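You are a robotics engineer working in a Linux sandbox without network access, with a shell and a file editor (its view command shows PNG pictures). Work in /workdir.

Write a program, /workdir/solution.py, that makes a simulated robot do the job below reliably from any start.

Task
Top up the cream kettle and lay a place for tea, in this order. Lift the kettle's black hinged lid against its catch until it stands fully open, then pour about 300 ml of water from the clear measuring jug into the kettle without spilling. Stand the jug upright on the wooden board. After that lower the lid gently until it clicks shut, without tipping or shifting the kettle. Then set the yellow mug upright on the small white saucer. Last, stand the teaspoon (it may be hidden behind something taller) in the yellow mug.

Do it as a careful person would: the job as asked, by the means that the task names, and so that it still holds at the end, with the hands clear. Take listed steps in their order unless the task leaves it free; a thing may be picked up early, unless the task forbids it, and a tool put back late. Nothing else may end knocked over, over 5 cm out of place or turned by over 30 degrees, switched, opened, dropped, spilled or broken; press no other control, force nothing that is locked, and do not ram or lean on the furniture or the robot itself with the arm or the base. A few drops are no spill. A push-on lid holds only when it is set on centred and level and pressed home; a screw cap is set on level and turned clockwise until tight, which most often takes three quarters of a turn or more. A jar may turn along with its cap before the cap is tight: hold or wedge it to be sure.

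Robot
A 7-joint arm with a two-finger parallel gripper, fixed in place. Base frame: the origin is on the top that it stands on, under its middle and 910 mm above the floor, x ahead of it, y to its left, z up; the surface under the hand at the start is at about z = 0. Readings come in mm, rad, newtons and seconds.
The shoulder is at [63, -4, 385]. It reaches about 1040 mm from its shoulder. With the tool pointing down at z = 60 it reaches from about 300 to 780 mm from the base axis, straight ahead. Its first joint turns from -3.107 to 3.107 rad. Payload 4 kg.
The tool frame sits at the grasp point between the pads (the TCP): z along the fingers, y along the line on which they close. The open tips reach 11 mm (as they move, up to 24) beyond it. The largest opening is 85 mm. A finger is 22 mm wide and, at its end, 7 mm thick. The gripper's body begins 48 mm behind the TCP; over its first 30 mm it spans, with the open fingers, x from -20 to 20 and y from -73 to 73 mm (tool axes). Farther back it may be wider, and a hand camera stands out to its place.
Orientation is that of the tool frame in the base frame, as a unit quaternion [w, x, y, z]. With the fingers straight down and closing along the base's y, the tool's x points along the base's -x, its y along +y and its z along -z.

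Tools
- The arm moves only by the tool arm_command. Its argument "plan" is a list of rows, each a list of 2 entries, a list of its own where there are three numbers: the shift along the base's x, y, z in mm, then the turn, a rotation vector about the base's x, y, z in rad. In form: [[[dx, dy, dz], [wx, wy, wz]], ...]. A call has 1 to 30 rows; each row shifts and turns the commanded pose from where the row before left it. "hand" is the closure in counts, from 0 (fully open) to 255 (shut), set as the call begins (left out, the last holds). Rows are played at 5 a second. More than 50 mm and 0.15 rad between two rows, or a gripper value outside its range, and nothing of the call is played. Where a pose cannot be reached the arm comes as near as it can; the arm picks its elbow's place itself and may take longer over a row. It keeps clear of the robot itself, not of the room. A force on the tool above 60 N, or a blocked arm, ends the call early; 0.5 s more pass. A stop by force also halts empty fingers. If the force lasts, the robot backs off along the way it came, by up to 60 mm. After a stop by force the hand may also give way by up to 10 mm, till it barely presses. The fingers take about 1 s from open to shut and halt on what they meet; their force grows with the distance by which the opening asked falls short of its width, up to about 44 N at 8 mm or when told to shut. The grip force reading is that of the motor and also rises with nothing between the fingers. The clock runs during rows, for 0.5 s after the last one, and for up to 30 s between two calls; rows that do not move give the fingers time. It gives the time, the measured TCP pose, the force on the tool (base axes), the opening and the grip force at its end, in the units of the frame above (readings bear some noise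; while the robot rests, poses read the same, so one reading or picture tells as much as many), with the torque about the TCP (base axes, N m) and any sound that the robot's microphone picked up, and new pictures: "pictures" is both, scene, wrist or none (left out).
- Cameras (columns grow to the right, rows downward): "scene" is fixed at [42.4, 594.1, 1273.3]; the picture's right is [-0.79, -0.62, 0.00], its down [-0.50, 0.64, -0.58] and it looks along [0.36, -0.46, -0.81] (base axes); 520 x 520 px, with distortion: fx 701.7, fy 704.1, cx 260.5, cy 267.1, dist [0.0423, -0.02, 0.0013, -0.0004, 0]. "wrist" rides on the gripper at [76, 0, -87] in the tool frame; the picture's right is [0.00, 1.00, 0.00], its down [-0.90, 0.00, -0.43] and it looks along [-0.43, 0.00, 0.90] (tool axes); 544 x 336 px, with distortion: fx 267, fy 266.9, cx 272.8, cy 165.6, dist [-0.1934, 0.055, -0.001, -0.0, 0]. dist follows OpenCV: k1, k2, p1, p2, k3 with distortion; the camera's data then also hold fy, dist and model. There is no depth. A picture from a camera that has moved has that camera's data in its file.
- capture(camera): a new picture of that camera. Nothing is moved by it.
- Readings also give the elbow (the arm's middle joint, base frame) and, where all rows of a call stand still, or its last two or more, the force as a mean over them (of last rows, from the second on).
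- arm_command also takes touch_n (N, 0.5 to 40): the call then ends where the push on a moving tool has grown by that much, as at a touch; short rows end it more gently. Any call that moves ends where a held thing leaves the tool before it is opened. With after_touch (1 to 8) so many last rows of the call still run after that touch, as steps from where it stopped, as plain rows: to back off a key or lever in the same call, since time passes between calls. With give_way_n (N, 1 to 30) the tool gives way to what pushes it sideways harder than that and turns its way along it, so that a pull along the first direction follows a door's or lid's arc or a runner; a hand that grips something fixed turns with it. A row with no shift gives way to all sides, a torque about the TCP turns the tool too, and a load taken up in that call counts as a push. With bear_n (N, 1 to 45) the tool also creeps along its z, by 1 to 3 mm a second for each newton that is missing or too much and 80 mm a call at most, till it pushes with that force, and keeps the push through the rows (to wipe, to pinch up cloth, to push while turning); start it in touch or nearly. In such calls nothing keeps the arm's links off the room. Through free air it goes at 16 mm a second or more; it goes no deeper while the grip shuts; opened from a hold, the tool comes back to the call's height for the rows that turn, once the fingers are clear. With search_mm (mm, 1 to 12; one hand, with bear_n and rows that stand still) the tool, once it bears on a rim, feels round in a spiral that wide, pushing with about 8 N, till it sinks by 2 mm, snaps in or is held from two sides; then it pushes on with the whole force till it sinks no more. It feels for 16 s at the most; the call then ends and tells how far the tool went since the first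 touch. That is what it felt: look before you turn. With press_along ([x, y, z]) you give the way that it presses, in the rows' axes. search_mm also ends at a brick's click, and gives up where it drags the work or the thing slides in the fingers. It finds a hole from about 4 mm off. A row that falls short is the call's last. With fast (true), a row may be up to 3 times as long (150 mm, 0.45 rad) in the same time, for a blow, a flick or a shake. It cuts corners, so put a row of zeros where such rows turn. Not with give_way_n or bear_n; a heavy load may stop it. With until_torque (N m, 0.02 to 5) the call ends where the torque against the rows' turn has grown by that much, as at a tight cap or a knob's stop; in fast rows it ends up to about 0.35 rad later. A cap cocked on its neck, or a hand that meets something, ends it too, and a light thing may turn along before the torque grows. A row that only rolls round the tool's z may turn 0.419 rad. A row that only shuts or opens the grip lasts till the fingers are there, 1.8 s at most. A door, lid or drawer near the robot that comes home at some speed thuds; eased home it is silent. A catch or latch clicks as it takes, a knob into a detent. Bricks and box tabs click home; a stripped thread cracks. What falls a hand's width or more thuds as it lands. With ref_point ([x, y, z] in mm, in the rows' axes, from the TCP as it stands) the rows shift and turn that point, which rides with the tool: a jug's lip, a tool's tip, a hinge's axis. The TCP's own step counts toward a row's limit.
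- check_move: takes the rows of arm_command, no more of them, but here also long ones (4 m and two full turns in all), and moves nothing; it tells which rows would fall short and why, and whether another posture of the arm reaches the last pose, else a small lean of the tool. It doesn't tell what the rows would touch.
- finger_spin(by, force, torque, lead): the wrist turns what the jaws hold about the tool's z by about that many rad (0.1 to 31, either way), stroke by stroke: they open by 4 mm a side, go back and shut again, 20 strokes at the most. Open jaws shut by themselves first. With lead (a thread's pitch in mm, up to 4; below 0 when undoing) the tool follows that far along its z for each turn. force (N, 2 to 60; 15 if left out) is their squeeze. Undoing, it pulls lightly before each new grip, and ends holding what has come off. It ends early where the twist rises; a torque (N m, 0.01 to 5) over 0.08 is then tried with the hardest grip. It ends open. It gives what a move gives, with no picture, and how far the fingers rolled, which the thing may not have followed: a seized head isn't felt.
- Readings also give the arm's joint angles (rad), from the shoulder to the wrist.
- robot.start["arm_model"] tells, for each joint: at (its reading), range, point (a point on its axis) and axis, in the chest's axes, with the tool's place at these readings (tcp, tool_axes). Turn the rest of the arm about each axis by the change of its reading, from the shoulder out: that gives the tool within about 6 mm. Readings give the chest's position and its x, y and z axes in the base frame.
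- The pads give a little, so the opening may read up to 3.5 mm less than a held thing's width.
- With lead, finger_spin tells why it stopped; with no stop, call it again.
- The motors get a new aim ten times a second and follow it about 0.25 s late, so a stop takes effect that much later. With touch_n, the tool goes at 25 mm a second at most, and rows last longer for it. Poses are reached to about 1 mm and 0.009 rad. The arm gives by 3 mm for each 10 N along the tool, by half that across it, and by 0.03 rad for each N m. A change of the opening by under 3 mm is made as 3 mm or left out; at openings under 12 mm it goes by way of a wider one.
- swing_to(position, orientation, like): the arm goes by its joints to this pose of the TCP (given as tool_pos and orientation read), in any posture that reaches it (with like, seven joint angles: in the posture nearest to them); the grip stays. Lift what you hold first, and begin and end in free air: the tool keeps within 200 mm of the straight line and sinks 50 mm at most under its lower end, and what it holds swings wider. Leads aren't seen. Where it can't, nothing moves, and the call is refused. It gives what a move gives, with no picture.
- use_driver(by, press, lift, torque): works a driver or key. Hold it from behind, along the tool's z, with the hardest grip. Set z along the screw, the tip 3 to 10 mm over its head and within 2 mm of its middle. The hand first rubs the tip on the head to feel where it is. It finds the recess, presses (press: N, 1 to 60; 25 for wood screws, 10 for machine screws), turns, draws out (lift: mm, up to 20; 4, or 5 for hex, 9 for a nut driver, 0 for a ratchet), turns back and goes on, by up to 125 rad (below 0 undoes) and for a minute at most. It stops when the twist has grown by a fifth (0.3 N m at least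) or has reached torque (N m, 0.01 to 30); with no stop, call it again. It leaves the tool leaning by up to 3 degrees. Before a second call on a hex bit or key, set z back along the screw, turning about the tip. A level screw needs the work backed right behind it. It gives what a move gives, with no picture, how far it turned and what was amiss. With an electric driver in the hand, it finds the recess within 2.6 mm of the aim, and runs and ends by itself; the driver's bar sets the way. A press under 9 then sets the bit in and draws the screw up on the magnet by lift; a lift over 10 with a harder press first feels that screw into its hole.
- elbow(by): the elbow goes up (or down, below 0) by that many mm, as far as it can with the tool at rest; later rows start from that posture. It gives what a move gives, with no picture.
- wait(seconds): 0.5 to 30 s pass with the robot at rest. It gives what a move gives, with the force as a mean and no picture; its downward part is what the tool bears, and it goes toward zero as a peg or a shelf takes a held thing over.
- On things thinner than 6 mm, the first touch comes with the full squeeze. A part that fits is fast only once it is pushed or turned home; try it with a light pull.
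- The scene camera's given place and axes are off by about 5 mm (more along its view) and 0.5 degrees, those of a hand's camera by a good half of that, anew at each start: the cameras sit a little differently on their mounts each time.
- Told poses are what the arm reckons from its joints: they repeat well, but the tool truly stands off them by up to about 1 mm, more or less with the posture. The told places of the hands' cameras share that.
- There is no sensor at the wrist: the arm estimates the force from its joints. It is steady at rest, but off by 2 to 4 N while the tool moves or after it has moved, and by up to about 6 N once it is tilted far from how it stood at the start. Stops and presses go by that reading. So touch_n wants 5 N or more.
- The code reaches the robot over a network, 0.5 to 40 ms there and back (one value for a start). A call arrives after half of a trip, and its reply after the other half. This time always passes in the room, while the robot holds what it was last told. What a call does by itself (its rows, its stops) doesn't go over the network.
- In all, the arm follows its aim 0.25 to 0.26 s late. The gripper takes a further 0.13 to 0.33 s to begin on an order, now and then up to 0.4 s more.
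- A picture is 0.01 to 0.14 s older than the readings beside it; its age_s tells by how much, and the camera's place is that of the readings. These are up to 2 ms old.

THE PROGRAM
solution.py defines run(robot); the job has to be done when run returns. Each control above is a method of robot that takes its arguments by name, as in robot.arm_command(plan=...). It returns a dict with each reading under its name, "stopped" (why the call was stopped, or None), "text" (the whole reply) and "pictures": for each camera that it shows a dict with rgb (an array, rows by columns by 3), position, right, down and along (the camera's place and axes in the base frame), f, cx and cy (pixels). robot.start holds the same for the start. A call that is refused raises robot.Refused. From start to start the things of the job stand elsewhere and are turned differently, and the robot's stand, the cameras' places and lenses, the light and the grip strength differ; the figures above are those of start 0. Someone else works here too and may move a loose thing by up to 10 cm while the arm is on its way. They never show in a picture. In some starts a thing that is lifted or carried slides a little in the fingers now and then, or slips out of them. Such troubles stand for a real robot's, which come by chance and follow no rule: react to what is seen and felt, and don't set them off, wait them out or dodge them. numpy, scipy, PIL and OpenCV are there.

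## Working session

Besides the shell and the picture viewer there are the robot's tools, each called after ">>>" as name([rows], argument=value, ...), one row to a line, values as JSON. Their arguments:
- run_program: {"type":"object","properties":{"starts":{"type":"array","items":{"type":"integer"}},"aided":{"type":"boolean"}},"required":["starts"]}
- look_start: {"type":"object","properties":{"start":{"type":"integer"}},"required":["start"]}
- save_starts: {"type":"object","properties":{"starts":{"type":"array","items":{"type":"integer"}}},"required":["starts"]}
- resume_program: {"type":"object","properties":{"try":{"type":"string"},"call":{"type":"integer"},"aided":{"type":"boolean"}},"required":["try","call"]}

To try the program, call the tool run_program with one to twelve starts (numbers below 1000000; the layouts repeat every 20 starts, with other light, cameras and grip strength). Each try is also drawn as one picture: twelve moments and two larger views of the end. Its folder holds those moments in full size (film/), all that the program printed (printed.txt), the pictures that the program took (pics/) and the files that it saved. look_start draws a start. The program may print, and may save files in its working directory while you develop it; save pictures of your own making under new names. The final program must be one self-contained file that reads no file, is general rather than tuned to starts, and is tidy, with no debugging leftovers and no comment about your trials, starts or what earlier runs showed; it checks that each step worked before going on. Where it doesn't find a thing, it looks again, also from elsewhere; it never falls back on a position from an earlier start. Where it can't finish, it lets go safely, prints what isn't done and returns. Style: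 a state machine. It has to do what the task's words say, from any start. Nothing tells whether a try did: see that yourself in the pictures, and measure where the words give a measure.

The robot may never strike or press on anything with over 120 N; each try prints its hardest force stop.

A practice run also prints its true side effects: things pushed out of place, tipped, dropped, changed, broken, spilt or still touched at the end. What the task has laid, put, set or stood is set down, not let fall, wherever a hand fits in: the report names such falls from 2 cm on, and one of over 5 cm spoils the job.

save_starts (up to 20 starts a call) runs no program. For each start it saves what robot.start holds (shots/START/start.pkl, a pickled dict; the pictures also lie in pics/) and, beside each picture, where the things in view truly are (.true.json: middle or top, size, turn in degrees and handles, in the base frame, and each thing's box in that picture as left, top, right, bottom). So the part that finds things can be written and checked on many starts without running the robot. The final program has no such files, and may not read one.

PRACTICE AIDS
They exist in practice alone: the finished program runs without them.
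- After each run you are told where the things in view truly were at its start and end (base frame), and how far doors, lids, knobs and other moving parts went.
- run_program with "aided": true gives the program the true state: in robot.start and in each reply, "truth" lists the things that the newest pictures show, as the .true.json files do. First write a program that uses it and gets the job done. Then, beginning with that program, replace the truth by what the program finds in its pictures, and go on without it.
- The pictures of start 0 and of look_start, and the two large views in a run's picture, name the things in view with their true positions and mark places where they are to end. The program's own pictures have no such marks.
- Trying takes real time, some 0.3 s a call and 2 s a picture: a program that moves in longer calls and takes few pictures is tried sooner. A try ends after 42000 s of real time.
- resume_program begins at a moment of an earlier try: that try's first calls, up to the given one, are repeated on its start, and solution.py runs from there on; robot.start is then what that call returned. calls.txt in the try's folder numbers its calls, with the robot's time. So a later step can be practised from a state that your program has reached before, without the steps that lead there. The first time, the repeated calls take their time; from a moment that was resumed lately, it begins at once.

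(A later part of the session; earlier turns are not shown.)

```bash
cd /workdir && cat src/50_moves.py src/60_job.py
```

```text
# ---------------------------------------------------------------- ways to handle the things
# A move is a dict with the tool's grip in the held thing's frame, and its own path in the frame of a standing thing.

CARRY_HEIGHT = 210
JUG_GRIPS = list(itertools.product((90, -90), (55, 60, 65)))
MUG_LEANS = (25, 35, 45, 55, 65)
SPOON_LEANS = (25, 35, 45)


def taking(grip, lift=CARRY_HEIGHT, **notes):
    return dict(notes, grip=grip, own=[backed(grip, 100), backed(grip, 50), grip, raised(grip, lift / 2), raised(grip, lift)])


def setting(grip, goal, drop=CARRY_HEIGHT, **notes):
    down = goal @ grip
    return dict(notes, goal=goal, own=[raised(down, drop), raised(down, drop / 2), down, backed(down, 50), backed(down, 100)])


def lid_moves(first, last):
    """Pinches of the knob that take the lid from one angle to another, with the hand never below the knob."""
    moves = []
    for bearing, (lean, flip) in itertools.product(range(0, 360, 20), ((15, 0), (30, 0), (45, 0), (15, 1), (30, 1))):
        pinched = pinch(KNOB, deg(bearing), deg(lean), flip, tip_reach(KNOB_WIDTH) - min(8, 12 - lean / 7.5))
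        arc = [lid_turn(angle) @ pinched for angle in np.linspace(first, last, 9)]
        own = [backed(arc[0], 100), backed(arc[0], 50), *arc, backed(arc[-1], 50), backed(arc[-1], 100)]
        hand = np.array([apply(pose, HAND_BALLS[:, :3]) for pose in own])
        if (lid_turn(LID_OPEN) @ pinched)[2, 2] < 0.2 and room(hand, HAND_BALLS[:, 3], KETTLE_POSTS).min() > 12:
            moves.append(dict(grip=arc[0], own=own, cost=flip + (lean > 30)))
    return moves


def knob_way(angle):
    """The direction in which the knob moves as the lid opens."""
    return unit(np.cross(Y, apply(lid_turn(angle), KNOB) - LID_PIVOT))


def jug_grip(side, lean):
    """A pinch of the handle from one side, with one finger through it, so that the jug cannot swing."""
    return pinch([96, 0, 80], deg(side), deg(lean), 0, 10 - 0.6 * (lean - 55))


def jug_pushes():
    """Pinches of the handle from above, by which the jug can be turned where it stands."""
    return [pinch([94, 0, 110], 0, deg(lean), flip, 5) for lean, flip in
            ((0, 0), (0, 1), (20, 0), (20, 1), (-20, 0), (-20, 1), (45, 0))]


def pouring(bearing, tilt):
    """The jug's pose in the kettle's frame: its lip over the opening, as low as its body allows."""
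    height = np.interp(tilt, deg([0, 30, 45, 55, 65]), [385, 320, 270, 240, 226])
    return turn(Z, bearing) @ shift([-15, 0, height]) @ HALF_TURN @ turn(Y, -tilt) @ shift(-JUG_LIP)


def pour_moves(grip):
    return [dict(bearing=bearing, cost=abs(bearing), own=[pouring(bearing, tilt) @ grip for tilt in deg(range(0, 91, 15))])
            for bearing in deg(range(-60, 61, 15))]


def jug_settings(grip):
    return [setting(grip, stand(x, y, yaw, BOARD_Z), cost=abs(x) / 50)
            for x, y in [(0, 0), *itertools.product((50, -50), (18, -18))] for yaw in deg(range(0, 360, 15))]


def tilt_keeping(ml):
    """The tilt at which so much water stays in the jug."""
    return deg(np.interp(ml, list(JUG_KEEPS.values()), list(JUG_KEEPS)))


def mug_grip(bearing, lean):
    return pinch([0, 0, 78], deg(bearing), deg(lean), 0, 0)


def mug_settings(grip):
    return [setting(grip, stand(0, 0, yaw, SAUCER_Z)) for yaw in deg(range(0, 360, 15))]


def spoon_grip(lean, flip=0):
    """A pinch of the handle with the fingers' lowest corner just above the counter."""
    return pinch([-20 + 6 * np.sign(lean), 0, 1 + 11 * abs(np.sin(deg(lean)))], np.pi, deg(lean), flip, tip_reach(SPOON_WIDTH))


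def spoon_pushes():
    """Pinches by which the spoon can be turned; those at its arched neck lean sideways, to reach farther."""
    neck = np.array([8, 0, 7.5])
    return ([spoon_grip(lean, flip) for lean in (-45, -30, -10, 10) for flip in (0, 1)]
            + [turn(X, deg(roll), neck) @ pinch(neck, np.pi, 0, flip, tip_reach(SPOON_WIDTH))
               for roll in (20, -20) for flip in (0, 1)])


def spoon_settings(grip):
    """Ways to stand the spoon in the mug, upright or a little aslant, with the fingers clear of the rim."""
    lean = np.degrees(np.arctan2(grip[0, 2], -grip[2, 2]))
    return [setting(grip, turn(Z, deg(bearing)) @ shift([tip, 0, MUG_FLOOR_Z + 2]) @ turn(Y, deg(90 - slant)) @ shift(-SPOON_TIP),
                    cost=max(0, 45 - lean - slant) / 10)
            for bearing in range(0, 360, 15) for slant, tip in ((0, -10), (10, 5), (18, 17)) if lean + slant > 33]


# What is done at each thing with another in the hand.
USES = {"kettle": pour_moves, "board": jug_settings, "saucer": mug_settings, "mug": spoon_settings}


def cover(posts):
    """Balls that cover upright posts."""
    return np.array([(x + (radius - 12) * np.cos(angle), y + (radius - 12) * np.sin(angle), z, 13)
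                     for x, y, radius, height in posts for z in np.linspace(12, height - 12, 1 + height // 60)
                     for angle in np.linspace(0, 2 * np.pi, 1 + radius // 7, endpoint=False)])


def load_of(name, grip):
    """Balls in the tool frame that cover a held thing."""
    balls = cover(THINGS[name].posts)
    return np.c_[apply(np.linalg.inv(grip), balls[:, :3]), balls[:, 3]]


# ---------------------------------------------------------------- the job

STEPS = ["open the lid", "pour the water", "stand the jug on the board", "shut the lid",
         "set the mug on the saucer", "stand the spoon in the mug"]
MOST_VISITS = 8
POUR_SLACK_ML = 40
EMPTY_WIDTH = 1.5
PRESSES = (10, 17, 25, 33, 42)  # newtons
YIELD = 0.2  # mm that the hand gives way for each newton


class Job:
    """The state machine. Each state is a method that gives the next state, or raises Trouble to be tried again."""

    def __init__(self, robot):
        self.motion = Motion(robot)
        self.arm, self.eyes = self.motion.arm, Eyes(self.motion)
        self.done = 0
        self.held = self.grip = self.origin = self.opening = self.free_force = None
        self.water = self.water_to_keep = self.jug_home = None
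        self.more_tilt = 0

    def run(self):
        state, visits = self.take_stock, Counter()
        while state and visits[state] < MOST_VISITS:
            self.arm.doubt = 0.6 * visits[state]
            self.arm.reserve = TIGHT_RESERVE if self.held or visits[state] > 1 else AMPLE_RESERVE
            visits[state] += 1
            try:
                state = state()
            except Trouble as trouble:
                print(f"{state.__name__}: {trouble}")
                self.recover()
                if self.held and visits[state] % 2 == 0:
                    self.put_back()
        if state:
            self.give_up()

    # ------------------------------------------------------------ states

    def take_stock(self):
        self.eyes.take_stock()
        for name in ("board", "jug"):
            self.eyes.locate(name)
        self.eyes.fence_off()
        return self.open_lid

    def open_lid(self):
        self.eyes.locate("kettle")
        self.swing_lid(LID_OPEN, LID_OPEN + deg(1))
        self.done = 1
        return self.take_jug

    def take_jug(self):
        if self.held:
            return self.pour
        self.eyes.locate("kettle")
        self.water = self.eyes.water_ml(self.eyes.locate("jug"))
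        if self.water_to_keep is None:
            if not self.water:
                raise Trouble("no water shows in the jug")
            self.water_to_keep, self.jug_home = max(self.water - POUR_ML, 0), self.eyes.places["jug"]
        targets = ("kettle", "board") if self.more_to_pour() else ("board",)
        moves = self.worth(taking(grip, uses=[self.uses(name, "jug", grip) for name in targets])
                           for grip in itertools.starmap(jug_grip, JUG_GRIPS))
        options = self.leading_on("jug", self.rank("jug", moves))
        if not options:
            self.turn_round("jug", jug_pushes(), 45, (15, 26), 2, moves)
            return self.take_jug
        self.lift("jug", options, 21, (6, 15))
        return self.pour

    def pour(self):
        if not self.held:
            return self.take_jug
        if not self.more_to_pour():
            return self.stand_jug
        bearing = self.bring("kettle", "board")["bearing"]
        first, last = tilt_keeping(self.water) - deg(6), min(tilt_keeping(self.water_to_keep) + self.more_tilt, deg(90))
        try:
            for tilt, pace in ((first, NEAR_PACE), (last - deg(3), POUR_PACE), (last, POUR_PACE)):
                self.tip(bearing, tilt, pace)
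            self.motion.rest(3)
            self.water, self.done = self.water_to_keep, 2
        finally:
            self.tip(bearing, deg(45), NEAR_PACE)
            self.tip(bearing, 0, NEAR_PACE)
        return self.stand_jug

    def stand_jug(self):
        if not self.held:
            return self.take_jug
        self.set_down("board")
        return self.check_jug

    def check_jug(self):
        self.water = self.eyes.water_ml(self.eyes.locate("jug"))
        self.eyes.locate("board")
        place = apply(np.linalg.inv(self.eyes.places["board"]), self.eyes.places["jug"][:3, 3])
        if self.more_to_pour():
            self.more_tilt += 0.7 * (tilt_keeping(self.water_to_keep) - tilt_keeping(self.water))
            return self.take_jug
        if np.any(np.abs(place[:2]) > (75, 35)):
            return self.take_jug
        self.done = 3
        return self.shut_lid

    def shut_lid(self):
        self.eyes.locate("kettle")
        self.swing_lid(0, min(self.eyes.lid, deg(7)))
        self.done = 4
        return self.take_mug

    def take_mug(self):
        if self.held:
            return self.set_mug
        self.eyes.locate("saucer")
        self.eyes.locate("mug")
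        uses = {lean: self.uses("saucer", "mug", mug_grip(0, lean)) for lean in MUG_LEANS}
        moves = self.worth(taking(mug_grip(bearing, lean), uses=[uses[lean]], cost=abs(lean - 45) / 20)
                           for bearing in (*range(-54, 55, 12), *range(126, 235, 12)) for lean in MUG_LEANS)
        self.lift("mug", self.leading_on("mug", self.rank("mug", moves, OPEN_HAND)), 85, (MUG_WIDTH - 6, MUG_WIDTH + 3))
        return self.set_mug

    def set_mug(self):
        if not self.held:
            return self.take_mug
        self.set_down("saucer")
        return self.check_mug

    def check_mug(self):
        self.eyes.confirm("saucer", self.eyes.locate("mug"))
        if gap(self.eyes.places["mug"], raised(self.eyes.places["saucer"], SAUCER_Z)) > 8:
            return self.take_mug
        self.done = 5
        return self.take_spoon

    def take_spoon(self):
        if self.held:
            return self.stand_spoon
        self.eyes.locate("spoon")
        moves = self.worth(taking(grip, uses=[self.uses("mug", "spoon", grip)]) for grip in map(spoon_grip, SPOON_LEANS))
        options = self.leading_on("spoon", self.rank("spoon", moves))
        if not options:
            self.turn_round("spoon", spoon_pushes(), 22, (1.5, 10), 25, moves)
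            return self.take_spoon
        self.lift("spoon", options, 22, (1.5, 10))
        return self.stand_spoon

    def stand_spoon(self):
        if not self.held:
            return self.take_spoon
        self.set_down("mug", overshoot=0)
        return self.check_spoon

    def check_spoon(self):
        if not self.eyes.spoon_in_mug(self.eyes.locate("mug")):
            return self.take_spoon
        self.done = 6
        return None

    # ------------------------------------------------------------ planning

    def more_to_pour(self):
        return self.water > self.water_to_keep + POUR_SLACK_ML

    def rank(self, name, moves, balls=HAND_BALLS, held=None):
        """The moves at a thing that the arm can make, best first, clear of all things but the one handled."""
        options = [dict(move, path=self.eyes.places[name] @ np.array(move["own"])) for move in moves]
        return self.arm.ranked(options, self.eyes.posts(held or name), balls)

    def uses(self, name, held, grip):
        """The ranked moves at a thing that can be made with another, held by this grip."""
        moves, balls = USES[name](grip), cover(THINGS[held].posts)
        if name == "board":
            place, posts = self.eyes.places[name], self.eyes.posts(name, held)
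            moves = [move for move in moves if room(apply(place @ move["goal"], balls[:, :3]), balls[:, 3], posts) > 10]
        return self.rank(name, moves, OPEN_HAND if held == "mug" else HAND_BALLS, held)

    def leading_on(self, name, options):
        """The best of the ranked takings after which the thing can be carried on to its uses, as a list of one or none."""
        posts = self.eyes.posts(name) + [CLUTTER]
        for option in self.motion.handiest(options)[:20]:
            balls = np.r_[HAND_BALLS, load_of(name, option["grip"])]
            if (self.motion.way_in(option, self.eyes.posts())
                    and any(self.motion.ways_to_carry(option["last"], option["uses"], posts, balls))):
                return [option]
        return []

    @staticmethod
    def worth(moves):
        """The takings that can be put to their uses, the cheaper the better the first use goes."""
        return [dict(move, cost=move.get("cost", 0) - move["uses"][0][0]["score"]) for move in moves if all(move["uses"])]

    # ------------------------------------------------------------ handling

    def grasp(self, name, options, opening, widths):
        """Close the fingers on a thing by the best of the options; gives that option."""
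        option = self.motion.reach(options, self.eyes.posts())
        place = self.eyes.confirm(name, self.eyes.snap())
        self.opening = opening
        self.motion.open_to(opening)
        self.motion.go([place @ backed(option["grip"], 60)], NEAR_PACE, touch_n=12)
        self.eyes.last_glance(name)
        self.motion.go([place @ option["grip"]], NEAR_PACE, touch_n=12)
        self.free_force = self.motion.force
        self.motion.open_to(0)
        if not widths[0] < self.motion.width < widths[1]:
            raise Trouble(f"the fingers missed their grip on the {name}")
        return option

    def release(self):
        """Open the fingers and draw them back."""
        self.held = self.motion.load = None
        if self.opening:
            self.motion.open_to(self.opening)
            self.motion.glide([backed(self.motion.pose, 100)], NEAR_PACE)
            self.opening = None
        self.motion.open_to(85)

    def lift(self, name, options, opening, widths):
        option = self.grasp(name, options, opening, widths)
        self.held, self.grip = name, option["grip"]
        self.motion.load = load_of(name, self.grip)
        self.origin = self.eyes.places.pop(name)
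        self.motion.go([raised(self.origin @ self.grip, 12)], FINE_PACE)
        self.motion.go([raised(self.origin @ self.grip, CARRY_HEIGHT)], NEAR_PACE)

    def check_grip(self):
        """Make sure that the fingers still hold their thing, and see how it sits in them now."""
        if self.motion.width < EMPTY_WIDTH:
            raise Trouble(f"the {self.held} slipped out of the fingers")
        self.grip = self.eyes.grip_on(self.held, self.grip)
        self.motion.load = load_of(self.held, self.grip)

    def hoist(self):
        """Raise the held thing till it clears the clutter."""
        lack = CARRY_HEIGHT - (apply(self.motion.pose, self.motion.load[:, :3])[:, 2] - self.motion.load[:, 3]).min()
        if lack > 8:
            self.motion.glide([raised(self.motion.pose, lack)], NEAR_PACE)

    def tip(self, bearing, tilt, pace):
        """Take the jug over the kettle from the tilt that it has to another."""
        self.check_grip()
        now = np.arccos(np.clip((self.motion.pose @ np.linalg.inv(self.grip))[2, 2], -1, 1))
        self.motion.go([self.eyes.places["kettle"] @ pouring(bearing, step) @ self.grip
                        for step in np.linspace(now, tilt, 2 + int(abs(tilt - now) / deg(5)))], pace)

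    def bring(self, name, *later):
        """Carry the held thing to where its best use at another begins, with a look at that on the way; gives the move."""
        self.check_grip()
        self.hoist()
        stages = [self.uses(target, self.held, self.grip) for target in (name, *later)]
        self.eyes.recheck(name, stages)
        return self.motion.reach(self.uses(name, self.held, self.grip), self.eyes.posts(), stages[1:])

    def set_down(self, name, overshoot=8):
        """Set the held thing down on or in another."""
        goal = self.bring(name)["goal"]
        self.check_grip()
        self.lower(self.eyes.places[name] @ goal, overshoot)

    def lower(self, goal, overshoot):
        self.motion.go([raised(goal @ self.grip, 12)], NEAR_PACE, touch_n=12)
        self.motion.glide([raised(goal @ self.grip, -overshoot)], TOUCH_PACE, touch_n=7)
        self.eyes.places[self.held] = goal
        self.release()

    def swing_lid(self, goal, last):
        """Lead the lid by its knob to the last angle, press it home if it is to shut, and see that it stays at the goal."""
        self.grasp("kettle", self.rank("kettle", lid_moves(self.eyes.lid, goal)), 50, (KNOB_WIDTH - 4, KNOB_WIDTH + 3))
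        kettle = self.eyes.places["kettle"]
        angles = np.linspace(self.eyes.lid, last, 2 + int(abs(last - self.eyes.lid) / deg(10)))
        try:
            for now, then in zip(angles, angles[1:]):
                along, push = kettle[:3, :3] @ knob_way(now), self.motion.force - self.free_force
                eased = np.linalg.inv(kettle) @ shift(YIELD * (push - along * (push @ along))) @ self.motion.pose
                self.motion.clicked = False
                self.motion.go([kettle @ lid_turn(share * (then - now)) @ eased for share in (0.5, 1)], FINE_PACE)
            if not goal:
                self.press_home(-kettle[:3, :3] @ knob_way(last / 2))
        finally:
            self.release()
            self.eyes.lid = self.eyes.lid_angle(self.eyes.snap())
        if abs(self.eyes.lid - goal) > deg(10 if goal or self.motion.clicked else 1.5):
            raise Trouble(f"the lid stands at {np.degrees(self.eyes.lid):.0f} degrees")
        self.eyes.lid = goal

    def press_home(self, way):
        """Press slowly along the way, harder each time, till a click is heard."""
        for force in PRESSES:
            if self.motion.clicked:
                return
            more = force + (self.motion.force - self.free_force) @ way
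            self.motion.glide([shift(25 * way) @ self.motion.pose], TOUCH_PACE, touch_n=float(np.clip(more, 5, 40)))

    def free_ways(self, name):
        """Ways on which a thing can be shifted toward the middle of the work and turned, without meeting another."""
        place, posts, balls = self.eyes.places[name], self.eyes.posts(name), cover(THINGS[name].posts)
        inland = [self.jug_home, *(self.eyes.places[other] for other in ("kettle", "board"))]
        steps = [np.zeros(3)] + [share * (toward - place)[:3, 3] * [1, 1, 0]
                                 for toward in inland for share in (0.15, 0.3, 0.5, 0.8)]
        for step, angle in itertools.product(steps, deg(range(-210, 211, 30))):
            way = [shift(share * step) @ place @ turn(Z, share * angle) for share in np.linspace(0, 1, 11)]
            if room(np.array([apply(pose, balls[:, :3]) for pose in way[1:]]), balls[:, 3], posts).min() > 12:
                yield way

    def turn_round(self, name, grips, opening, widths, lift, moves):
        """Shift and turn a thing on the counter till one of the moves can be made on it, or else draw it nearer."""
        place, posts, ways = self.eyes.places[name], self.eyes.posts(name), list(self.free_ways(name))

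        def along(priced_ways):
            return self.arm.ranked([dict(grip=grip, way=way, cost=cost + (abs(grip[2, 1]) > 0.1), path=[
                place @ backed(grip, 100), *(pose @ grip for pose in way), way[-1] @ backed(grip, 100)])
                for way, cost in priced_ways for grip in grips], posts)
        ends = self.arm.ranked([dict(move, way=way, path=way[-1] @ np.array(move["own"]),
                                     cost=move["cost"] + gap(way[0], way[-1]) / 100) for way in ways for move in moves], posts)
        best_ends = {id(end["way"]): (end["way"], -end["score"]) for end in ends[::-1]}
        useful = (option for option in along(best_ends.values())[:20]
                  if self.leading_on(name, [end for end in ends if end["way"] is option["way"]]))
        far = [(way, np.hypot(*way[-1][:2, 3])) for way in ways]
        nearer = [(way, distance / 100) for way, distance in far if 500 < distance < np.hypot(*place[:2, 3]) - 60]
        option = self.grasp(name, list(itertools.islice(useful, 1)) or along(nearer), opening, widths)
        way = [pose @ np.linalg.inv(place) @ self.eyes.places[name] for pose in option["way"]]
        self.motion.go([raised(pose @ option["grip"], lift) for pose in way] + [way[-1] @ option["grip"]], DRAG_PACE)
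        self.eyes.places[name] = way[-1]
        self.release()

    # ------------------------------------------------------------ trouble

    def recover(self):
        """Get the hand up and clear, with its thing if it still has that."""
        self.motion.rest(1)
        if self.held and self.motion.width < EMPTY_WIDTH:
            under = self.motion.pose @ np.linalg.inv(self.grip)
            self.eyes.places[self.held] = stand(*under[:2, 3], yaw_of(under))
            self.held = None
        if self.held:
            self.hoist()
        else:
            self.release()

    def put_back(self):
        """Set the held thing down where it was taken from, or else right where it is."""
        back = dict(path=self.origin @ np.array(setting(self.grip, np.eye(4))["own"]))
        try:
            self.motion.reach(self.arm.ranked([back], self.eyes.posts()), self.eyes.posts())
            self.lower(self.origin, 8)
        except Trouble:
            self.motion.glide([raised(self.motion.pose, -self.motion.pose[2, 3])], FINE_PACE, touch_n=7)
            self.eyes.places[self.held] = self.motion.pose @ np.linalg.inv(self.grip)
            self.release()

    def give_up(self):
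        if self.held:
            self.put_back()
        print("Not done:", ", ".join(STEPS[self.done:]))


def run(robot):
    Job(robot).run()
```

```bash
cd /workdir && cat src/20_arm.py src/30_motion.py
```

```text
# ---------------------------------------------------------------- the arm

# Balls (x, y, z, radius) in the tool frame that cover the hand, and its open fingers.
HAND_BALLS = np.array([[0, 0, -75, 38], [0, 0, -120, 45], [0, 48, -62, 26], [0, -48, -62, 26],
                       [88, 0, -102, 28], [-48, 0, -120, 28], [58, 0, -172, 42]], float)
OPEN_HAND = np.r_[HAND_BALLS, [[0, 47, -2, 15], [0, -47, -2, 15], [0, 55, -30, 20], [0, -55, -30, 20]]]
SHOULDER, WRIST_BEND, WRIST_ROLLS = np.eye(7)[1], np.eye(7)[5], np.eye(7)[4] + np.eye(7)[6]
WRIST_LENGTH = 310
LINK_RADIUS = 50
AMPLE_RESERVE, TIGHT_RESERVE = 0.2, 0.06  # how far plans keep from the joints' limits
CLUTTER = (0, 0, 5000, 195)
ROBOT_STAND = [(-60, 180, 35, 1200), (0, 130, 130, 110), (0, -20, 130, 110)]


def room(centres, radii, posts):
    """The least distance of each set of balls from upright posts. A post is (x, y, radius, height)."""
    least = np.full(centres.shape[:-2], np.inf)
    for x, y, radius, height in posts:
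        aside = np.maximum(np.hypot(centres[..., 0] - x, centres[..., 1] - y) - radius, 0)
        least = np.minimum(least, (np.hypot(aside, np.maximum(centres[..., 2] - height, 0)) - radii).min(-1))
    return least


def bent_alike(a, b):
    """Whether the wrist is bent the same way in two postures."""
    return (a @ WRIST_BEND) * (b @ WRIST_BEND) > 0


class Arm:
    """The arm's kinematics, for many postures at once."""

    def __init__(self, start):
        model = start["arm_model"]
        axes, origin = np.array(start["chest axes"]).T, np.array(start["chest position"])
        self.home = np.array(model["at"])
        self.low, self.high = np.array(model["range"]).T
        self.points = np.array(model["point"]) @ axes.T + origin
        self.axes = unit(np.array(model["axis"])) @ axes.T
        self.cross = np.array([np.cross(np.eye(3), axis) for axis in self.axes])
        self.tool = shift(axes @ model["tcp"] + origin)
        self.tool[:3, :3] = Rotation.from_matrix(axes @ np.array(model["tool_axes"]).T).as_matrix()
        self.foot = self.points[0, :2]
        self.reserve = AMPLE_RESERVE
        self.doubt, self.chance = 0, np.random.default_rng(0)

    def bearing(self, point):
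        """The direction in which a point lies from the arm's foot."""
        return np.arctan2(point[..., 1] - self.foot[1], point[..., 0] - self.foot[0])

    def forward(self, q):
        """Tool poses, joint places and joint axes for the postures q (n x 7)."""
        rotation, offset = np.tile(np.eye(3), (len(q), 1, 1)), np.zeros((len(q), 3))
        places, axes = np.empty((2, len(q), 7, 3))
        for i, cross in enumerate(self.cross):
            places[:, i] = rotation @ self.points[i] + offset
            axes[:, i] = rotation @ self.axes[i]
            angle = (q[:, i] - self.home[i])[:, None, None]
            rotation = rotation @ (np.eye(3) + np.sin(angle) * cross + (1 - np.cos(angle)) * (cross @ cross))
            offset = places[:, i] - rotation @ self.points[i]
        moved = np.tile(np.eye(4), (len(q), 1, 1))
        moved[:, :3, :3], moved[:, :3, 3] = rotation, offset
        return moved @ self.tool, places, axes

    def settle(self, q, goals, rounds, elbow_up=0.0, slack=0.0):
        """Move the postures toward the goal poses; gives them and what is left of the way."""
        for _ in range(rounds):
            poses, places, axes = self.forward(q)
            error = np.c_[(goals - poses)[:, :3, 3] / 300, rotation_between(poses, goals)]
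            columns = np.concatenate([np.cross(axes, poses[:, None, :3, 3] - places) / 300, axes], 2)
            jacobian = columns.transpose(0, 2, 1)
            wish = np.zeros_like(q)
            wish[:, 2] = -elbow_up * q[:, 2]
            rest = error[..., None] - jacobian @ wish[..., None]
            step = wish + (columns @ np.linalg.solve(jacobian @ columns + 1e-3 * np.eye(6), rest))[..., 0]
            step *= np.minimum(1, 0.5 / (np.abs(step).max(1, keepdims=True) + 1e-9))
            q = np.clip(q + step, self.low - slack, self.high + slack)
        return q, 300 * np.linalg.norm(error, axis=1)

    def postures(self, goals):
        """Elbow-up postures for the goal poses, with the wrist bent either way, and the goal that each is for."""
        q = np.tile([0, 0.6, 0, 1.3, 0, 1.0, 0], (len(goals), 1))
        q[:, 0] = self.bearing(goals[:, :3, 3] - WRIST_LENGTH * goals[:, :3, 2])
        q, _ = self.settle(q, goals, 24, elbow_up=0.4, slack=10 * WRIST_ROLLS)
        owner = np.tile(np.arange(len(goals)), 2)
        q, error = self.settle(wrap(np.r_[q, q * (1 - 2 * WRIST_BEND) + np.pi * WRIST_ROLLS]), goals[owner], 4)
        keep = (error < 1) & (self.margin(q) > self.reserve)
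        return q[keep], owner[keep]

    def margin(self, q):
        """How far the joints are from their limits, and the wrist from lying straight."""
        return np.minimum(np.minimum(q - self.low, self.high - q).min(-1), np.abs(q @ WRIST_BEND) - 0.08)

    def clearance(self, q, posts, balls):
        """The least distance of the arm and the tool's balls from the posts and from the robot itself."""
        poses, places, _ = self.forward(q)
        t = np.linspace(0, 1, 6)[:, None]
        links = [places[:, None, a] * (1 - t) + places[:, None, b] * t for a, b in ((2, 3), (3, 5), (5, 6))]
        tool = balls[:, :3] @ poses[:, :3, :3].transpose(0, 2, 1) + poses[:, None, :3, 3]
        centres = np.concatenate(links + [tool], 1)
        radii = np.r_[np.full(18, LINK_RADIUS), balls[:, 3]]
        least = room(centres, radii, posts + ROBOT_STAND)
        own = np.hypot(*(centres[:, 12:, :2] - self.foot).T).T - radii[12:] - LINK_RADIUS
        return np.minimum(least, np.where(centres[:, 12:, 2] < 500, own, np.inf).min(1))

    def rate(self, q, paths, posts, balls):
        """Follow each path (n x k poses) from its posture; gives how well each goes (-inf: not at all)."""
        alive = np.arange(len(q))
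        margin, clearance, effort = np.full(len(q), np.inf), np.full(len(q), np.inf), np.zeros(len(q))
        least_margin = np.minimum(self.reserve, self.margin(q) - 0.01)
        q = q.copy()
        for k in range(paths.shape[1]):
            moved, error = self.settle(q[alive], paths[alive, k], 4)
            step = np.abs(moved - q[alive]).max(1)
            smooth = (step < 1.2) & bent_alike(moved, q[alive]) & (np.abs(moved[:, 2]) < 1.3)
            effort[alive] += step
            q[alive] = moved
            margin[alive] = np.minimum(margin[alive], self.margin(moved))
            clearance[alive] = np.minimum(clearance[alive], self.clearance(moved, posts, balls))
            alive = alive[smooth & (error < 3) & (margin > least_margin)[alive] & (clearance[alive] > 3)]
            if not len(alive):
                break
        score = np.full(len(q), -np.inf)
        awkward = np.maximum(np.abs(q[:, 2]) - 0.7, 0)
        score[alive] = (6 * np.minimum(margin, 0.35) + np.minimum(clearance, 40) / 20 - 0.1 * effort - awkward)[alive]
        return score, q

    def ranked(self, options, posts, balls=HAND_BALLS, start=None):
        """The options that the arm can carry out, best first, each with the posture to begin in.

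        An option is a dict with a path (all of one length) and perhaps a cost. The more doubt
        there is after failed attempts, the more the order is shuffled, so that other options get their turn.
        """
        if not options:
            return []
        paths = np.array([option["path"] for option in options])
        if start is None:
            q, owner = self.postures(paths[:, 0])
        else:
            q, owner = np.tile(start, (len(paths), 1)), np.arange(len(paths))
        if not len(q):
            return []
        score, last = self.rate(q, paths[owner], posts, balls)
        score -= np.array([option.get("cost", 0) for option in options])[owner] + self.doubt * self.chance.random(len(q))
        return [dict(options[owner[i]], posture=q[i], last=last[i], score=score[i], posts=posts, balls=balls)
                for i in np.argsort(-score) if np.isfinite(score[i])]



# ---------------------------------------------------------------- moving

FREE_PACE = (45.0, 0.14)
CARRY_PACE = (22.0, 0.08)
NEAR_PACE = (12.0, 0.05)
DRAG_PACE = (6.0, 0.06)
FINE_PACE = (4.0, 0.04)
TOUCH_PACE = (1.2, 0.015)
POUR_PACE = (3.0, 0.008)
STILL = [[0, 0, 0], [0, 0, 0]]


class Motion:
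    """Drives the robot and keeps its latest readings."""

    def __init__(self, robot):
        self.robot = robot
        self.arm = Arm(robot.start)
        self.reading = robot.start
        self.load = None
        self.clicked = False

    @property
    def pose(self):
        pose = shift(self.reading["tool_pos"])
        pose[:3, :3] = Rotation.from_quat(np.roll(self.reading["orientation"], -1)).as_matrix()
        return pose

    @property
    def joints(self):
        return np.array(self.reading["joint angles"])

    @property
    def width(self):
        return self.reading["width"]

    @property
    def force(self):
        return np.array(self.reading["ft_force"])

    @property
    def balls(self):
        """Balls that cover the hand, with its open fingers or with what they hold."""
        return OPEN_HAND if self.load is None else np.r_[HAND_BALLS, self.load]

    def command(self, rows, **options):
        self.reading = self.robot.arm_command(plan=rows, pictures="none", **options)
        self.clicked |= "click" in self.reading["text"]
        return self.reading["stopped"] or ("out of reach" if "out of reach" in self.reading["text"] else None)

    def rest(self, seconds=0.5):
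        self.reading = self.robot.wait(seconds=seconds)

    def rows(self, path, pace):
        poses = [self.pose]
        for goal in path:
            steps = max(gap(poses[-1], goal) / pace[0], np.linalg.norm(rotation_between(poses[-1], goal)) / pace[1])
            poses += between(poses[-1], goal, max(1, int(np.ceil(steps))))
        return [[(b - a)[:3, 3].tolist(), rotation_between(a, b).tolist()] for a, b in zip(poses, poses[1:])]

    def passable(self, path):
        """Whether the robot itself finds the poses in reach, one after the other."""
        try:
            return "fall short" not in self.robot.check_move(plan=self.rows(path, (np.inf, np.inf)))["text"]
        except self.robot.Refused:
            return False

    def glide(self, path, pace, **options):
        """Go through the poses; gives why the arm was stopped on the way, or None."""
        rows = self.rows(path, pace)
        for first in range(0, len(rows), 30):
            stopped = self.command(rows[first:first + 30], **options)
            if stopped:
                return stopped
        return None

    def go(self, path, pace, **options):
        stopped = self.glide(path, pace, **options)
        if stopped:
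            raise Trouble(f"the arm was stopped: {stopped}")
        if gap(self.pose, path[-1]) > 8 or np.linalg.norm(rotation_between(self.pose, path[-1])) > 0.08:
            raise Trouble("the arm fell short of its goal")

    def open_to(self, width):
        self.command([STILL] * 3, hand=closure(width))

    def swing(self, posture, halvings=2):
        """Go by the joints to a posture high up, in shorter legs if the robot finds no way at once; gives whether it did."""
        pose = self.arm.forward(posture[None])[0][0]
        orientation = np.roll(Rotation.from_matrix(pose[:3, :3]).as_quat(), 1)
        try:
            self.reading = self.robot.swing_to(position=pose[:3, 3].tolist(), orientation=orientation.tolist(),
                                               like=posture.tolist())
            return True
        except self.robot.Refused:
            legs = self.aloft((self.joints + posture) / 2), posture
            return halvings > 0 and all(self.swing(leg, halvings - 1) for leg in legs)

    def exits(self, posture):
        """Ways by the joints up from a posture: drawn back at the shoulder, or with the tool going straight up."""
        back = posture - 0.07 * np.arange(8)[:, None] * SHOULDER
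        up, pose = [posture], self.arm.forward(posture[None])[0]
        for height in range(40, 241, 40):
            q, error = self.arm.settle(up[-1][None], raised(pose, height), 4)
            if error[0] > 3 or self.arm.margin(q)[0] < TIGHT_RESERVE:
                break
            up.append(q[0])
        return [back[:n] for n in (1, 3, 5, 8)] + [np.array(up[:n]) for n in (3, 5, 7) if n <= len(up)]

    def route(self, start, goal, posts):
        """Poses on a way by the joints between two postures that keeps high over the counter; none if it meets a post."""
        routes = []
        for out, into in itertools.product(self.exits(start), self.exits(goal)):
            across = np.linspace(out[-1], into[-1], 2 + int(np.abs(into[-1] - out[-1]).max() / 0.07))
            q = np.r_[out, across[1:-1], into[::-1]]
            steps = 6 * np.arange(len(q))
            free, high = (self.arm.clearance(q, obstacles, self.balls) for obstacles in (posts, [CLUTTER]))
            if np.all(free > np.minimum(5, free[0] - 2 + steps)):
                lack = sum((np.minimum(50, np.minimum(clear[0] + steps, clear[-1] + steps[::-1])) - clear).max()
                           for clear in (free, high))
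                routes.append((lack + len(q), q[1:]))
        return list(self.arm.forward(min(routes, key=lambda route: route[0])[1])[0]) if routes else []

    def way_in(self, option, posts):
        """The route down to where an option begins."""
        return self.route(self.aloft(option["posture"]), option["posture"], posts)

    def aloft(self, posture):
        """The posture drawn back at the shoulder till the hand is high above all things."""
        q = posture - np.arange(0, 1, 0.05)[:, None] * SHOULDER
        return q[np.argmax(np.minimum(self.arm.forward(q)[0][:, 2, 3], 420))]

    def goes_well(self, option, posture):
        """Whether the option's path goes about as well from this posture as from the one planned."""
        scores, _ = self.arm.rate(np.array([posture, option["posture"]]), np.array([option["path"]] * 2),
                                  option["posts"], option["balls"])
        return scores[0] > scores[1] - 0.8 and ("uses" not in option or np.abs(posture - option["posture"]).max() < 0.2)

    def handiest(self, options):
        """The ranked options, with those moved forward that begin in a posture like the present one."""
        return sorted(options, key=lambda option: 0.3 * np.abs(option["posture"] - self.joints).max()
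                      - bent_alike(option["posture"], self.joints) - option["score"])

    def reach(self, options, posts, onward=()):
        """Take the hand over the posts to where the best of the ranked options begins; gives that option.

        What the hand holds has to be able to go on from there to an option of each onward stage.
        """
        if not options:
            raise NoWay("it is out of the arm's reach")
        options = self.handiest(options)
        return self.travel(options, posts) if self.load is None else self.carry([options, *onward], posts + [CLUTTER])

    def travel(self, options, posts):
        """Go by rows if the arm then stands well for the option, else swing it round high up."""
        for option in options[:12]:
            route = self.route(self.joints, option["posture"], posts)
            way = route and self.arm.ranked([dict(path=route)], [], start=self.joints)
            if not (way and self.goes_well(option, way[0]["last"]) and self.passable(route[::1 + len(route) // 30])):
                route = self.way_in(option, posts)
                if not route:
                    continue
                self.glide(self.route(self.joints, self.aloft(self.joints), posts) or [raised(self.pose, 200)], FREE_PACE)
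                if not self.swing(self.aloft(option["posture"])):
                    continue
            self.go(route[:-1] + [option["path"][0]], FREE_PACE)
            return option
        raise NoWay("no free way there was found")

    def sweep(self, start, goal, more_turn, lift, spread):
        """Poses on a way round the arm's foot to the goal, which turns the tool about the vertical first of all."""
        t = np.linspace(0, 1, 17)[1:]
        wrists = np.array([pose[:3, 3] - WRIST_LENGTH * pose[:3, 2] for pose in (start, goal)])
        radii, bearings = np.hypot(*(wrists[:, :2] - self.arm.foot).T), self.arm.bearing(wrists)
        radius, bearing, height = (np.interp(t, [0, 1], ends) for ends in (radii, bearings, wrists[:, 2]))
        radius, height = radius + spread * np.sin(np.pi * t), height + lift * np.sin(np.pi * t)
        yaw = yaw_of(goal @ np.linalg.inv(start)) + more_turn
        poses = np.array([turn(Z, share * yaw) @ pose
                          for share, pose in zip(t, between(start, turn(Z, -yaw) @ goal, len(t)))])
        poses[:, :3, 3] = WRIST_LENGTH * poses[:, :3, 2] + np.c_[
            self.arm.foot + radius[:, None] * np.c_[np.cos(bearing), np.sin(bearing)], height]
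        return list(poses)

    def ways_to_carry(self, posture, stages, posts, balls):
        """Sweeps from a posture to options of the first stage, from which the later stages can be got to as well."""
        start = self.arm.forward(posture[None])[0][0]
        shapes = list(itertools.product((0, 2 * np.pi, -2 * np.pi), (0, 60, 130, 220), (0, -70, 70, 150)))
        alike = [option for option in stages[0] if bent_alike(option["posture"], posture)]
        for option in alike[:6] + sorted(alike[6:], key=lambda option: np.abs(option["posture"] - posture).max())[:6]:
            sweeps = self.arm.ranked([dict(path=self.sweep(start, option["path"][0], *shape), option=option,
                                           cost=(shape[1] + abs(shape[2])) / 80) for shape in shapes], posts, balls, posture)
            if not sweeps:
                continue
            scores, _ = self.arm.rate(np.array([sweep["last"] for sweep in sweeps]), np.array([option["path"]] * len(sweeps)),
                                      option["posts"], option["balls"])
            way = sweeps[np.argmax(scores + [sweep["score"] for sweep in sweeps])]
            if np.isfinite(scores).any() and (not stages[1:] or any(self.ways_to_carry(way["last"], stages[1:], posts, balls))):
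                yield way

    def carry(self, stages, posts):
        """Carry what is held, without tilting it on the way, to where an option of the first stage begins."""
        for way in self.ways_to_carry(self.joints, stages, posts, self.balls):
            if self.passable([*way["path"], *way["option"]["path"][1:]]):
                self.go(way["path"], CARRY_PACE)
                return way["option"]
        raise NoWay("no way to carry it was found")
```

```bash
cd /workdir && cat dev/log.py dev/lg.py dev/acc.py dev/ends.py /tmp/c.py dev/replay.py; ls; ls runs 2>/dev/null | tail -30
```

```text
# ---- dev logging (not part of the final program)
import pickle, sys, traceback
LOG, CALLS, SH = [], [], []
_laid = Thing.laid_on
def _l(s, v, g):
    r = _laid(s, v, g); SH.append(r[1]); return r
Thing.laid_on = _l
MAXCALLS = 420
class Spy:
    def __init__(s, robot): s.r = robot; s.start = robot.start; s.Refused = robot.Refused; s.truth = None; s.n = 0
    def __getattr__(s, name):
        def call(**k):
            f = sys._getframe(1); st = []
            while f:
                if f.f_code.co_name not in ('run', '<module>', 'command', 'glide', 'go', 'call', 'snap', '<listcomp>', '<genexpr>', 'w') and 'self' in f.f_locals and isinstance(f.f_locals['self'], (Job, Eyes, Motion)):
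                    nm = f.f_locals.get('name'); st.append(f.f_code.co_name + (':' + nm if isinstance(nm, str) else ''))
                f = f.f_back
            s.tag = '/'.join(st[::-1]); s.n += 1
            if s.n > MAXCALLS: raise RuntimeError('too many calls')
            r = getattr(s.r, name)(**k); s.truth = r.get('truth')
            if name == 'check_move':
                if 'short' in r['text']: print(s.n, s.tag, r['text'][:130])
            elif name != 'capture':
                keys = ('time_s','tool_pos','orientation','ft_force','wrist_torque','width','grasp_force','joint angles','elbow','chest position','chest axes','mean force')
                note = [l for l in r['text'].split('\n') if l.split(':')[0] not in keys and l.strip()]
                CALLS.append(dict(n=s.n, tag=s.tag, name=name, rows=len(k.get('plan', [])), note=note, **{q: r[q] for q in ('time_s', 'tool_pos', 'ft_force', 'wrist_torque', 'width', 'grasp_force', 'joint angles', 'stopped')}))
            return r
        return call
def run(robot):
    spy = Spy(robot); job = Job(spy); e = job.eyes
    def hook(name):
        f = getattr(e, name)
        def w(*a):
            SH.clear(); r = f(*a)
            if name == 'snap':
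                LOG.append(dict(n=spy.n, tag=spy.tag, pic=r.picture, tool=job.motion.pose, width=job.motion.width, truth=spy.truth, mount=e.mount, cor=e.correction, places=dict(e.places), lid=e.lid, grip=job.grip, held=job.held, res=[]))
            else:
                LOG[-1]['res'].append((name, [x for x in a if not isinstance(x, View)], r))
                if SH: LOG[-1]['share'] = max(SH)
            return r
        setattr(e, name, w)
    for name in ('snap', 'match', 'lid_angle', 'water_ml', 'grip_on', 'spoon_in_mug'):
        if hasattr(e, name): hook(name)
    try:
        if 'SETUP' in globals(): SETUP(job, robot)
        job.run()
    except Exception: traceback.print_exc(limit=-3)
    finally:
        pickle.dump(LOG, open('log.pkl', 'wb')); pickle.dump(CALLS, open('calls.pkl', 'wb'))
        print('glance', [(l['res'][0][1][0][:2], round(float(l['share']), 2)) for l in LOG if 'glance' in l['tag']]); print('done', job.done, 't', job.motion.reading['time_s'], 'ml', [round(r[2]) for l in LOG for r in l['res'] if r[0] == 'water_ml'], 'lid', [round(float(np.degrees(r[2])), 1) for l in LOG for r in l['res'] if r[0] == 'lid_angle'])
exec(open('/workdir/dev/data.py').read())
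for f in sorted(glob.glob('/workdir/src/[4-9]*.py')): exec(open(f).read())
def logs(run):
    L=pickle.load(open(f'/workdir/runs/{run}/log.pkl','rb'))
    for l in L:
        l['view']=View(l['pic'],l['width']).seat(l['mount'],L[-1]['cor']); l['T']={t['name']:t for t in l['truth'] or []}; l['poses']=poses_of(l['truth'] or [])
    return L
def six(M): return np.r_[M[:3,3],np.degrees(Rotation.from_matrix(M[:3,:3]).as_rotvec())].round(1)
def thing_of(l,n): return OPEN_KETTLE if n=='kettle' and l['lid']>.7 else THINGS[n]
def pic(l,k=1):
    o=[]
    for f,a,r in l['res']:
        if f=='match' and r is not None: o.append(thing_of(l,a[0]).outline(l['view'].eye(r)).at(r))
        if f=='grip_on': o.append(THINGS[a[0]].outline(l['view'].eye(l['view'].tool@np.linalg.inv(r))).at(l['view'].tool@np.linalg.inv(r)))
    im=draw(l['view'],o,k); cv2.putText(im,f"{l['n']} {l['tag']}",(3,12),0,.42,(0,255,255),1); return im
if __name__=='__main__' and sys.argv[0].endswith('lg.py'):
    pat=sys.argv[1].split('|'); ims=[]
    for run in sys.argv[3:]:
        for l in logs(run):
            if any(p==str(l['n']) if p.isdigit() else p in l['tag'] for p in pat):
                ims.append(pic(l))
                for f,a,r in l['res']:
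                    if f=='grip_on': print(run,l['n'],f,a[0],six(a[1]@np.linalg.inv(r)),{k:v for k,v in l['T'].get(NAMES[a[0]],{}).items() if k in('centre','tilt','yaw')},'est',apply(l['view'].tool@np.linalg.inv(r),[-OFF.get(NAMES[a[0]],0),0,{'jug':72.5,'mug':47.5}.get(a[0],7)]).round(),np.degrees(np.arccos((l['view'].tool@np.linalg.inv(r))[2,2])).round(1))
    mont(ims,int(sys.argv[2]),'view/a.png')
# errors of the first close look at each thing against the layout, and the calibration
exec(open('/workdir/dev/lg.py').read())
for run in sys.argv[1:]:
    L=logs(run); T=layout(int(run.split('start')[1])); seen={}
    for l in L:
        for f,a,r in l['res']:
            if f=='match' and r is not None and 'locate' in l['tag'] and a[0] not in seen: seen[a[0]]=(r-T[a[0]])[:2,3]
    print(run[4:],six(L[-1]['cor']),' '.join(f"{k[:2]}{np.round(v).astype(int).tolist()}" for k,v in seen.items()))
# crops of the last look into the mug
exec(open('/workdir/dev/lg.py').read())
ims=[]
for run in sys.argv[1:]:
    for l in logs(run):
        for f,a,r in l['res']:
            if f=='spoon_in_mug':
                P=[x for x in l['res'] if x[0]=='match'][-1][2]; v=l['view']; c=v.project(apply(P,[0,0,95])).astype(int)
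                e=Eyes.__new__(Eyes); e.places={'mug':P}
                im=cv2.resize(np.pad(l['pic']['rgb'],((80,80),(80,80),(0,0)))[c[1]:c[1]+160,c[0]:c[0]+160,::-1],None,fx=1.6,fy=1.6,interpolation=cv2.INTER_CUBIC)
                cv2.putText(im,f"{run[4:]} {r} {e.spoon_in_mug(v)}",(3,14),0,.5,(0,0,255),1); ims.append(im)
mont(ims,5,'view/a.png')
exec(open('/workdir/dev/lg.py').read())
ims=[]
for run in sys.argv[1:]:
    L=logs(run); V=[l['view'] for l in L[:5]]
    m=copy.copy(V[0]); m.picture=dict(m.picture,rgb=np.clip(255*(np.mean([v.picture['rgb'] for v in V],0)/255)**.6,0,255).astype(np.uint8))
    im=draw(m,[PADS.at(m.tool)],4); ims+= [im[800:1200,380:800],im[800:1200,1380:1800]]
mont(ims,4,'view/a.png')
# rebuild a Job at a logged moment: job_at(run, n)
exec(open('/workdir/dev/lg.py').read())
class Still:
    class Refused(Exception): pass
    def __init__(s,st): s.start=st
    def check_move(s,plan): return {'text':''}
def job_at(run,n):
    L=logs(run); C=pickle.load(open(f'/workdir/runs/{run}/calls.pkl','rb')); s=int(run.split('start')[1])
    l=[x for x in L if x['n']<=n][-1]; c=[x for x in C if x['n']<=n][-1]
    j=Job(Still(start(s%20))); e=j.eyes; e.places=dict(l['places']); e.lid=l['lid']; e.correction=L[-1]['cor']
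    f=[x for x in L if 'open_lid' in x['tag']][0]; keep=e.places; e.places=f['places']; e.fence_off(); j.jug_home=f['places']['jug']; e.places=keep
    q=np.array(c['joint angles']); p=j.arm.forward(q[None])[0][0]
    j.motion.reading=dict(c,tool_pos=p[:3,3],orientation=np.roll(Rotation.from_matrix(p[:3,:3]).as_quat(),1))
    j.held,j.grip=l['held'],l['grip']
    for f,a,r in l['res']:
        if f=='grip_on': j.grip=r
        if f=='match' and r is not None: e.places[a[0]]=r
    if j.held: j.motion.load=load_of(j.held,j.grip)
    return j
dev
pics
runs
shots
solution.py
src
start0
view
010_start4
010_start7
011_start7
012_start12
012_start4
013_start12
013_start4
014_start12
015_start0
015_start12
016_start21
016_start23
016_start27
016_start31
017_start41
017_start43
017_start47
017_start51
018_start40
018_start42
018_start52
018_start54
018_start55
018_start71
019_start44
019_start45
019_start46
019_start48
019_start49
019_start62
```

```bash
cd /workdir && export OMP_NUM_THREADS=1 OPENBLAS_NUM_THREADS=1; cat dev/data.py; cat dev/ed.py; cp -r src /tmp/src_bak3; R=$(ls runs | grep -E '^01[5-9]'); python3 dev/acc.py $R
```

```text
exec(open('/workdir/dev/off.py').read())
from show import mont
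import copy
def calib(vs,tools):
    mount=np.mean([np.linalg.inv(t)@v.told for v,t in zip(vs,tools)],0)
    v=copy.copy(vs[0]); v.fields=np.mean([w.fields for w in vs],0); v.camera=np.eye(4); v.clear=np.ones((336,544),np.uint8)
    x,q=fit(v,lambda n:PADS.at(np.linalg.inv(mount@nudge(n))),[1.5,1.5,3,.3,.3,.3],(12,8,5,3,2,2),.1)
    return mount,nudge(x)
def load(run):
    L=pickle.load(open(f'/workdir/runs/{run}/log.pkl','rb'))
    for l in L: l['view']=View(l['pic'],l['width'])
    S=[l for l in L if l['tag'] in('start','survey')]
    mount,cor=calib([l['view'] for l in S],[l['tool'] for l in S])
    for l in L: l['view'].seat(mount,cor); l['poses']=poses_of(l['truth']) if l.get('truth') else {}
    return L
def rect(v,P,z,xr,yr,res=.25):
    x,y=np.meshgrid(np.arange(*xr,res),np.arange(yr[1],yr[0],-res)); uv=v.project(apply(P,np.stack([x,y,0*x+z],-1))).astype(np.float32)
    return cv2.remap(np.ascontiguousarray(v.picture['rgb'][:,:,::-1]),uv[...,0],uv[...,1],cv2.INTER_CUBIC)
def grid(im,xr,yr,res=.25,g=10):
    im=np.ascontiguousarray(im.astype(np.uint8))
    for a in range(-200,200,g):
        for b in range(-200,200,g): cv2.circle(im,(int((a-xr[0])/res),int((yr[1]-b)/res)),1,(0,0,255) if a%50 and b%50 else (0,255,0),-1)
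        if a%20==0: cv2.putText(im,str(a),(int((a-xr[0])/res)-10,12),0,.4,(255,0,0),1); cv2.putText(im,str(a),(2,int((yr[1]-a)/res)+4),0,.4,(255,0,0),1)
    return im
def draw(v,outlines,k=2,box=None):
    im=cv2.resize(np.ascontiguousarray(v.picture['rgb'][:,:,::-1]),None,fx=k,fy=k,interpolation=cv2.INTER_CUBIC)
    for o in outlines:
        for p in v.project(o.probes[:,0]): cv2.circle(im,tuple((((p+.5)*k-.5)*8).astype(int)),8,(0,0,255),-1,cv2.LINE_AA,3)
    return im
def sub(f,a,b,n=1):
    f={'H':'src/10_head.py','A':'src/20_arm.py','O':'src/30_motion.py','V':'src/35_sight.py','S':'src/36_shapes.py','E':'src/40_eyes.py','M':'src/50_moves.py','J':'src/60_job.py'}.get(f,f)
    s=open(f).read(); assert a in s,(f,a); open(f,'w').write(s.replace(a,b) if n==0 else s.replace(a,b,n))
FILES={'H':'src/10_head.py','A':'src/20_arm.py','O':'src/30_motion.py','V':'src/35_sight.py','S':'src/36_shapes.py','E':'src/40_eyes.py','M':'src/50_moves.py','J':'src/60_job.py'}
def span(f,a,b,new):
    f=FILES.get(f,f); s=open(f).read(); i=s.index(a); j=s.index(b,i) if b else len(s); open(f,'w').write(s[:i]+new+s[j:])
start0 [ 0.3  1.2  2.  -0.1  0.  -0.1] bo[1, -2] ju[0, -1] ke[1, -1] sa[0, -1] mu[-1, 0] sp[0, -1]
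start12 [ 2.1 -0.5 -4.7  0.   0.2 -0.2] bo[1, -2] ju[0, 0] ke[0, -2] sa[1, -2] mu[-1, -1] sp[1, -2]
start21 [ 1.1  0.8  1.1 -0.  -0.1 -0.4] bo[0, 0] ju[1, -1] ke[-1, 0]
start23 [-2.7  2.1 -1.6 -0.2 -0.2 -0.1] bo[1, 2] ju[-1, 1] ke[-1, 2] sa[0, 1] mu[-1, 1] sp[-1, 2]
start27 [ 0.9  0.3  5.   0.  -0.  -0.3] bo[1, 1] ju[0, 1] ke[1, 1]
start31 [ 0.7  3.  -4.9 -0.2  0.2  0.1] bo[-1, -2] ju[1, -2] ke[0, -2]
start41 [-0.5 -3.  -1.6  0.2 -0.1 -0.1] bo[1, -2] ju[2, -2] ke[1, -2] sa[0, -2] mu[0, -1] sp[1, -1]
start43 [-0.4  1.   3.7 -0.   0.1  0.2] bo[1, -1] ju[1, 1] ke[1, 0] sa[1, -1] mu[0, -1] sp[1, -1]
start47 [ 0.7 -1.9  2.4  0.1  0.1  0.1] bo[0, -1] ju[-1, -1] ke[0, -1] sa[-1, -1] mu[0, 1] sp[1, 0]
start51 [-0.2  0.7  0.3 -0.1 -0.  -0.1] bo[1, 2] ju[0, -1] ke[1, 2]
start40 [ 1.7 -1.2 -3.6  0.1  0.2  0. ] bo[0, -2] ju[1, -3] ke[0, -2] sa[-1, -1] mu[-1, 0] sp[0, -1]
start42 [-0.4  0.2  0.1  0.  -0.1 -0.1] bo[2, 0] ju[1, -2] ke[1, -2] sa[2, -1] mu[-1, -1] sp[1, 1]
start52 [ 2.8  0.  -4.2  0.   0.2 -0.2] bo[2, 1] ju[0, 2] ke[0, 0] sa[2, 1] mu[0, 1] sp[1, 2]
start54 [-1.1  0.9 -1.9 -0.1 -0.  -0. ] bo[0, 0] ju[0, -1] ke[1, 1] sa[1, 1] mu[-1, 0] sp[0, -1]
start55 [ 0.5  0.9  0.9 -0.1  0.1 -0. ] bo[2, -1] ju[1, 0] ke[1, -1] sa[1, -1] mu[1, -1] sp[1, 0]
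start71 [ 0.6  1.7  3.8 -0.1  0.1  0.1] bo[0, 0] ju[0, -1] ke[0, 1] sa[0, 0] mu[-1, 1] sp[-1, -1]
start44 [-0.1  0.2 -0.5  0.   0.2  0.1] bo[0, 1] ju[-1, -2] ke[-1, 0] sa[-1, 1] mu[0, 3] sp[-2, 0]
start45 [ 0.4  1.2  2.3 -0.1  0.  -0. ] bo[3, -4] ju[3, 5] ke[4, -3] sa[3, -4] mu[2, -5] sp[5, -1]
start46 [ 2.8  1.7  2.  -0.   0.2 -0.1] bo[-1, -1] ju[-2, -1] ke[-1, -2] sa[-2, 0] mu[-1, 1] sp[-2, -1]
start48 [-0.4  0.3 -0.6  0.  -0.1 -0.1] bo[0, 2] ju[0, 1] ke[-1, 2] sa[0, 2] mu[0, 1] sp[-2, 1]
start49 [ 1.2  1.3  2.2 -0.1  0.1 -0. ] bo[3, 1] ju[1, 2] ke[2, 1] sa[3, 0] mu[2, 1] sp[0, 2]
start62 [-1.5  0.3  2.8 -0.1 -0.1  0.1] bo[0, 1] ju[-1, 0] ke[-1, 1] sa[-1, 1] mu[-2, 0] sp[-1, 1]
```

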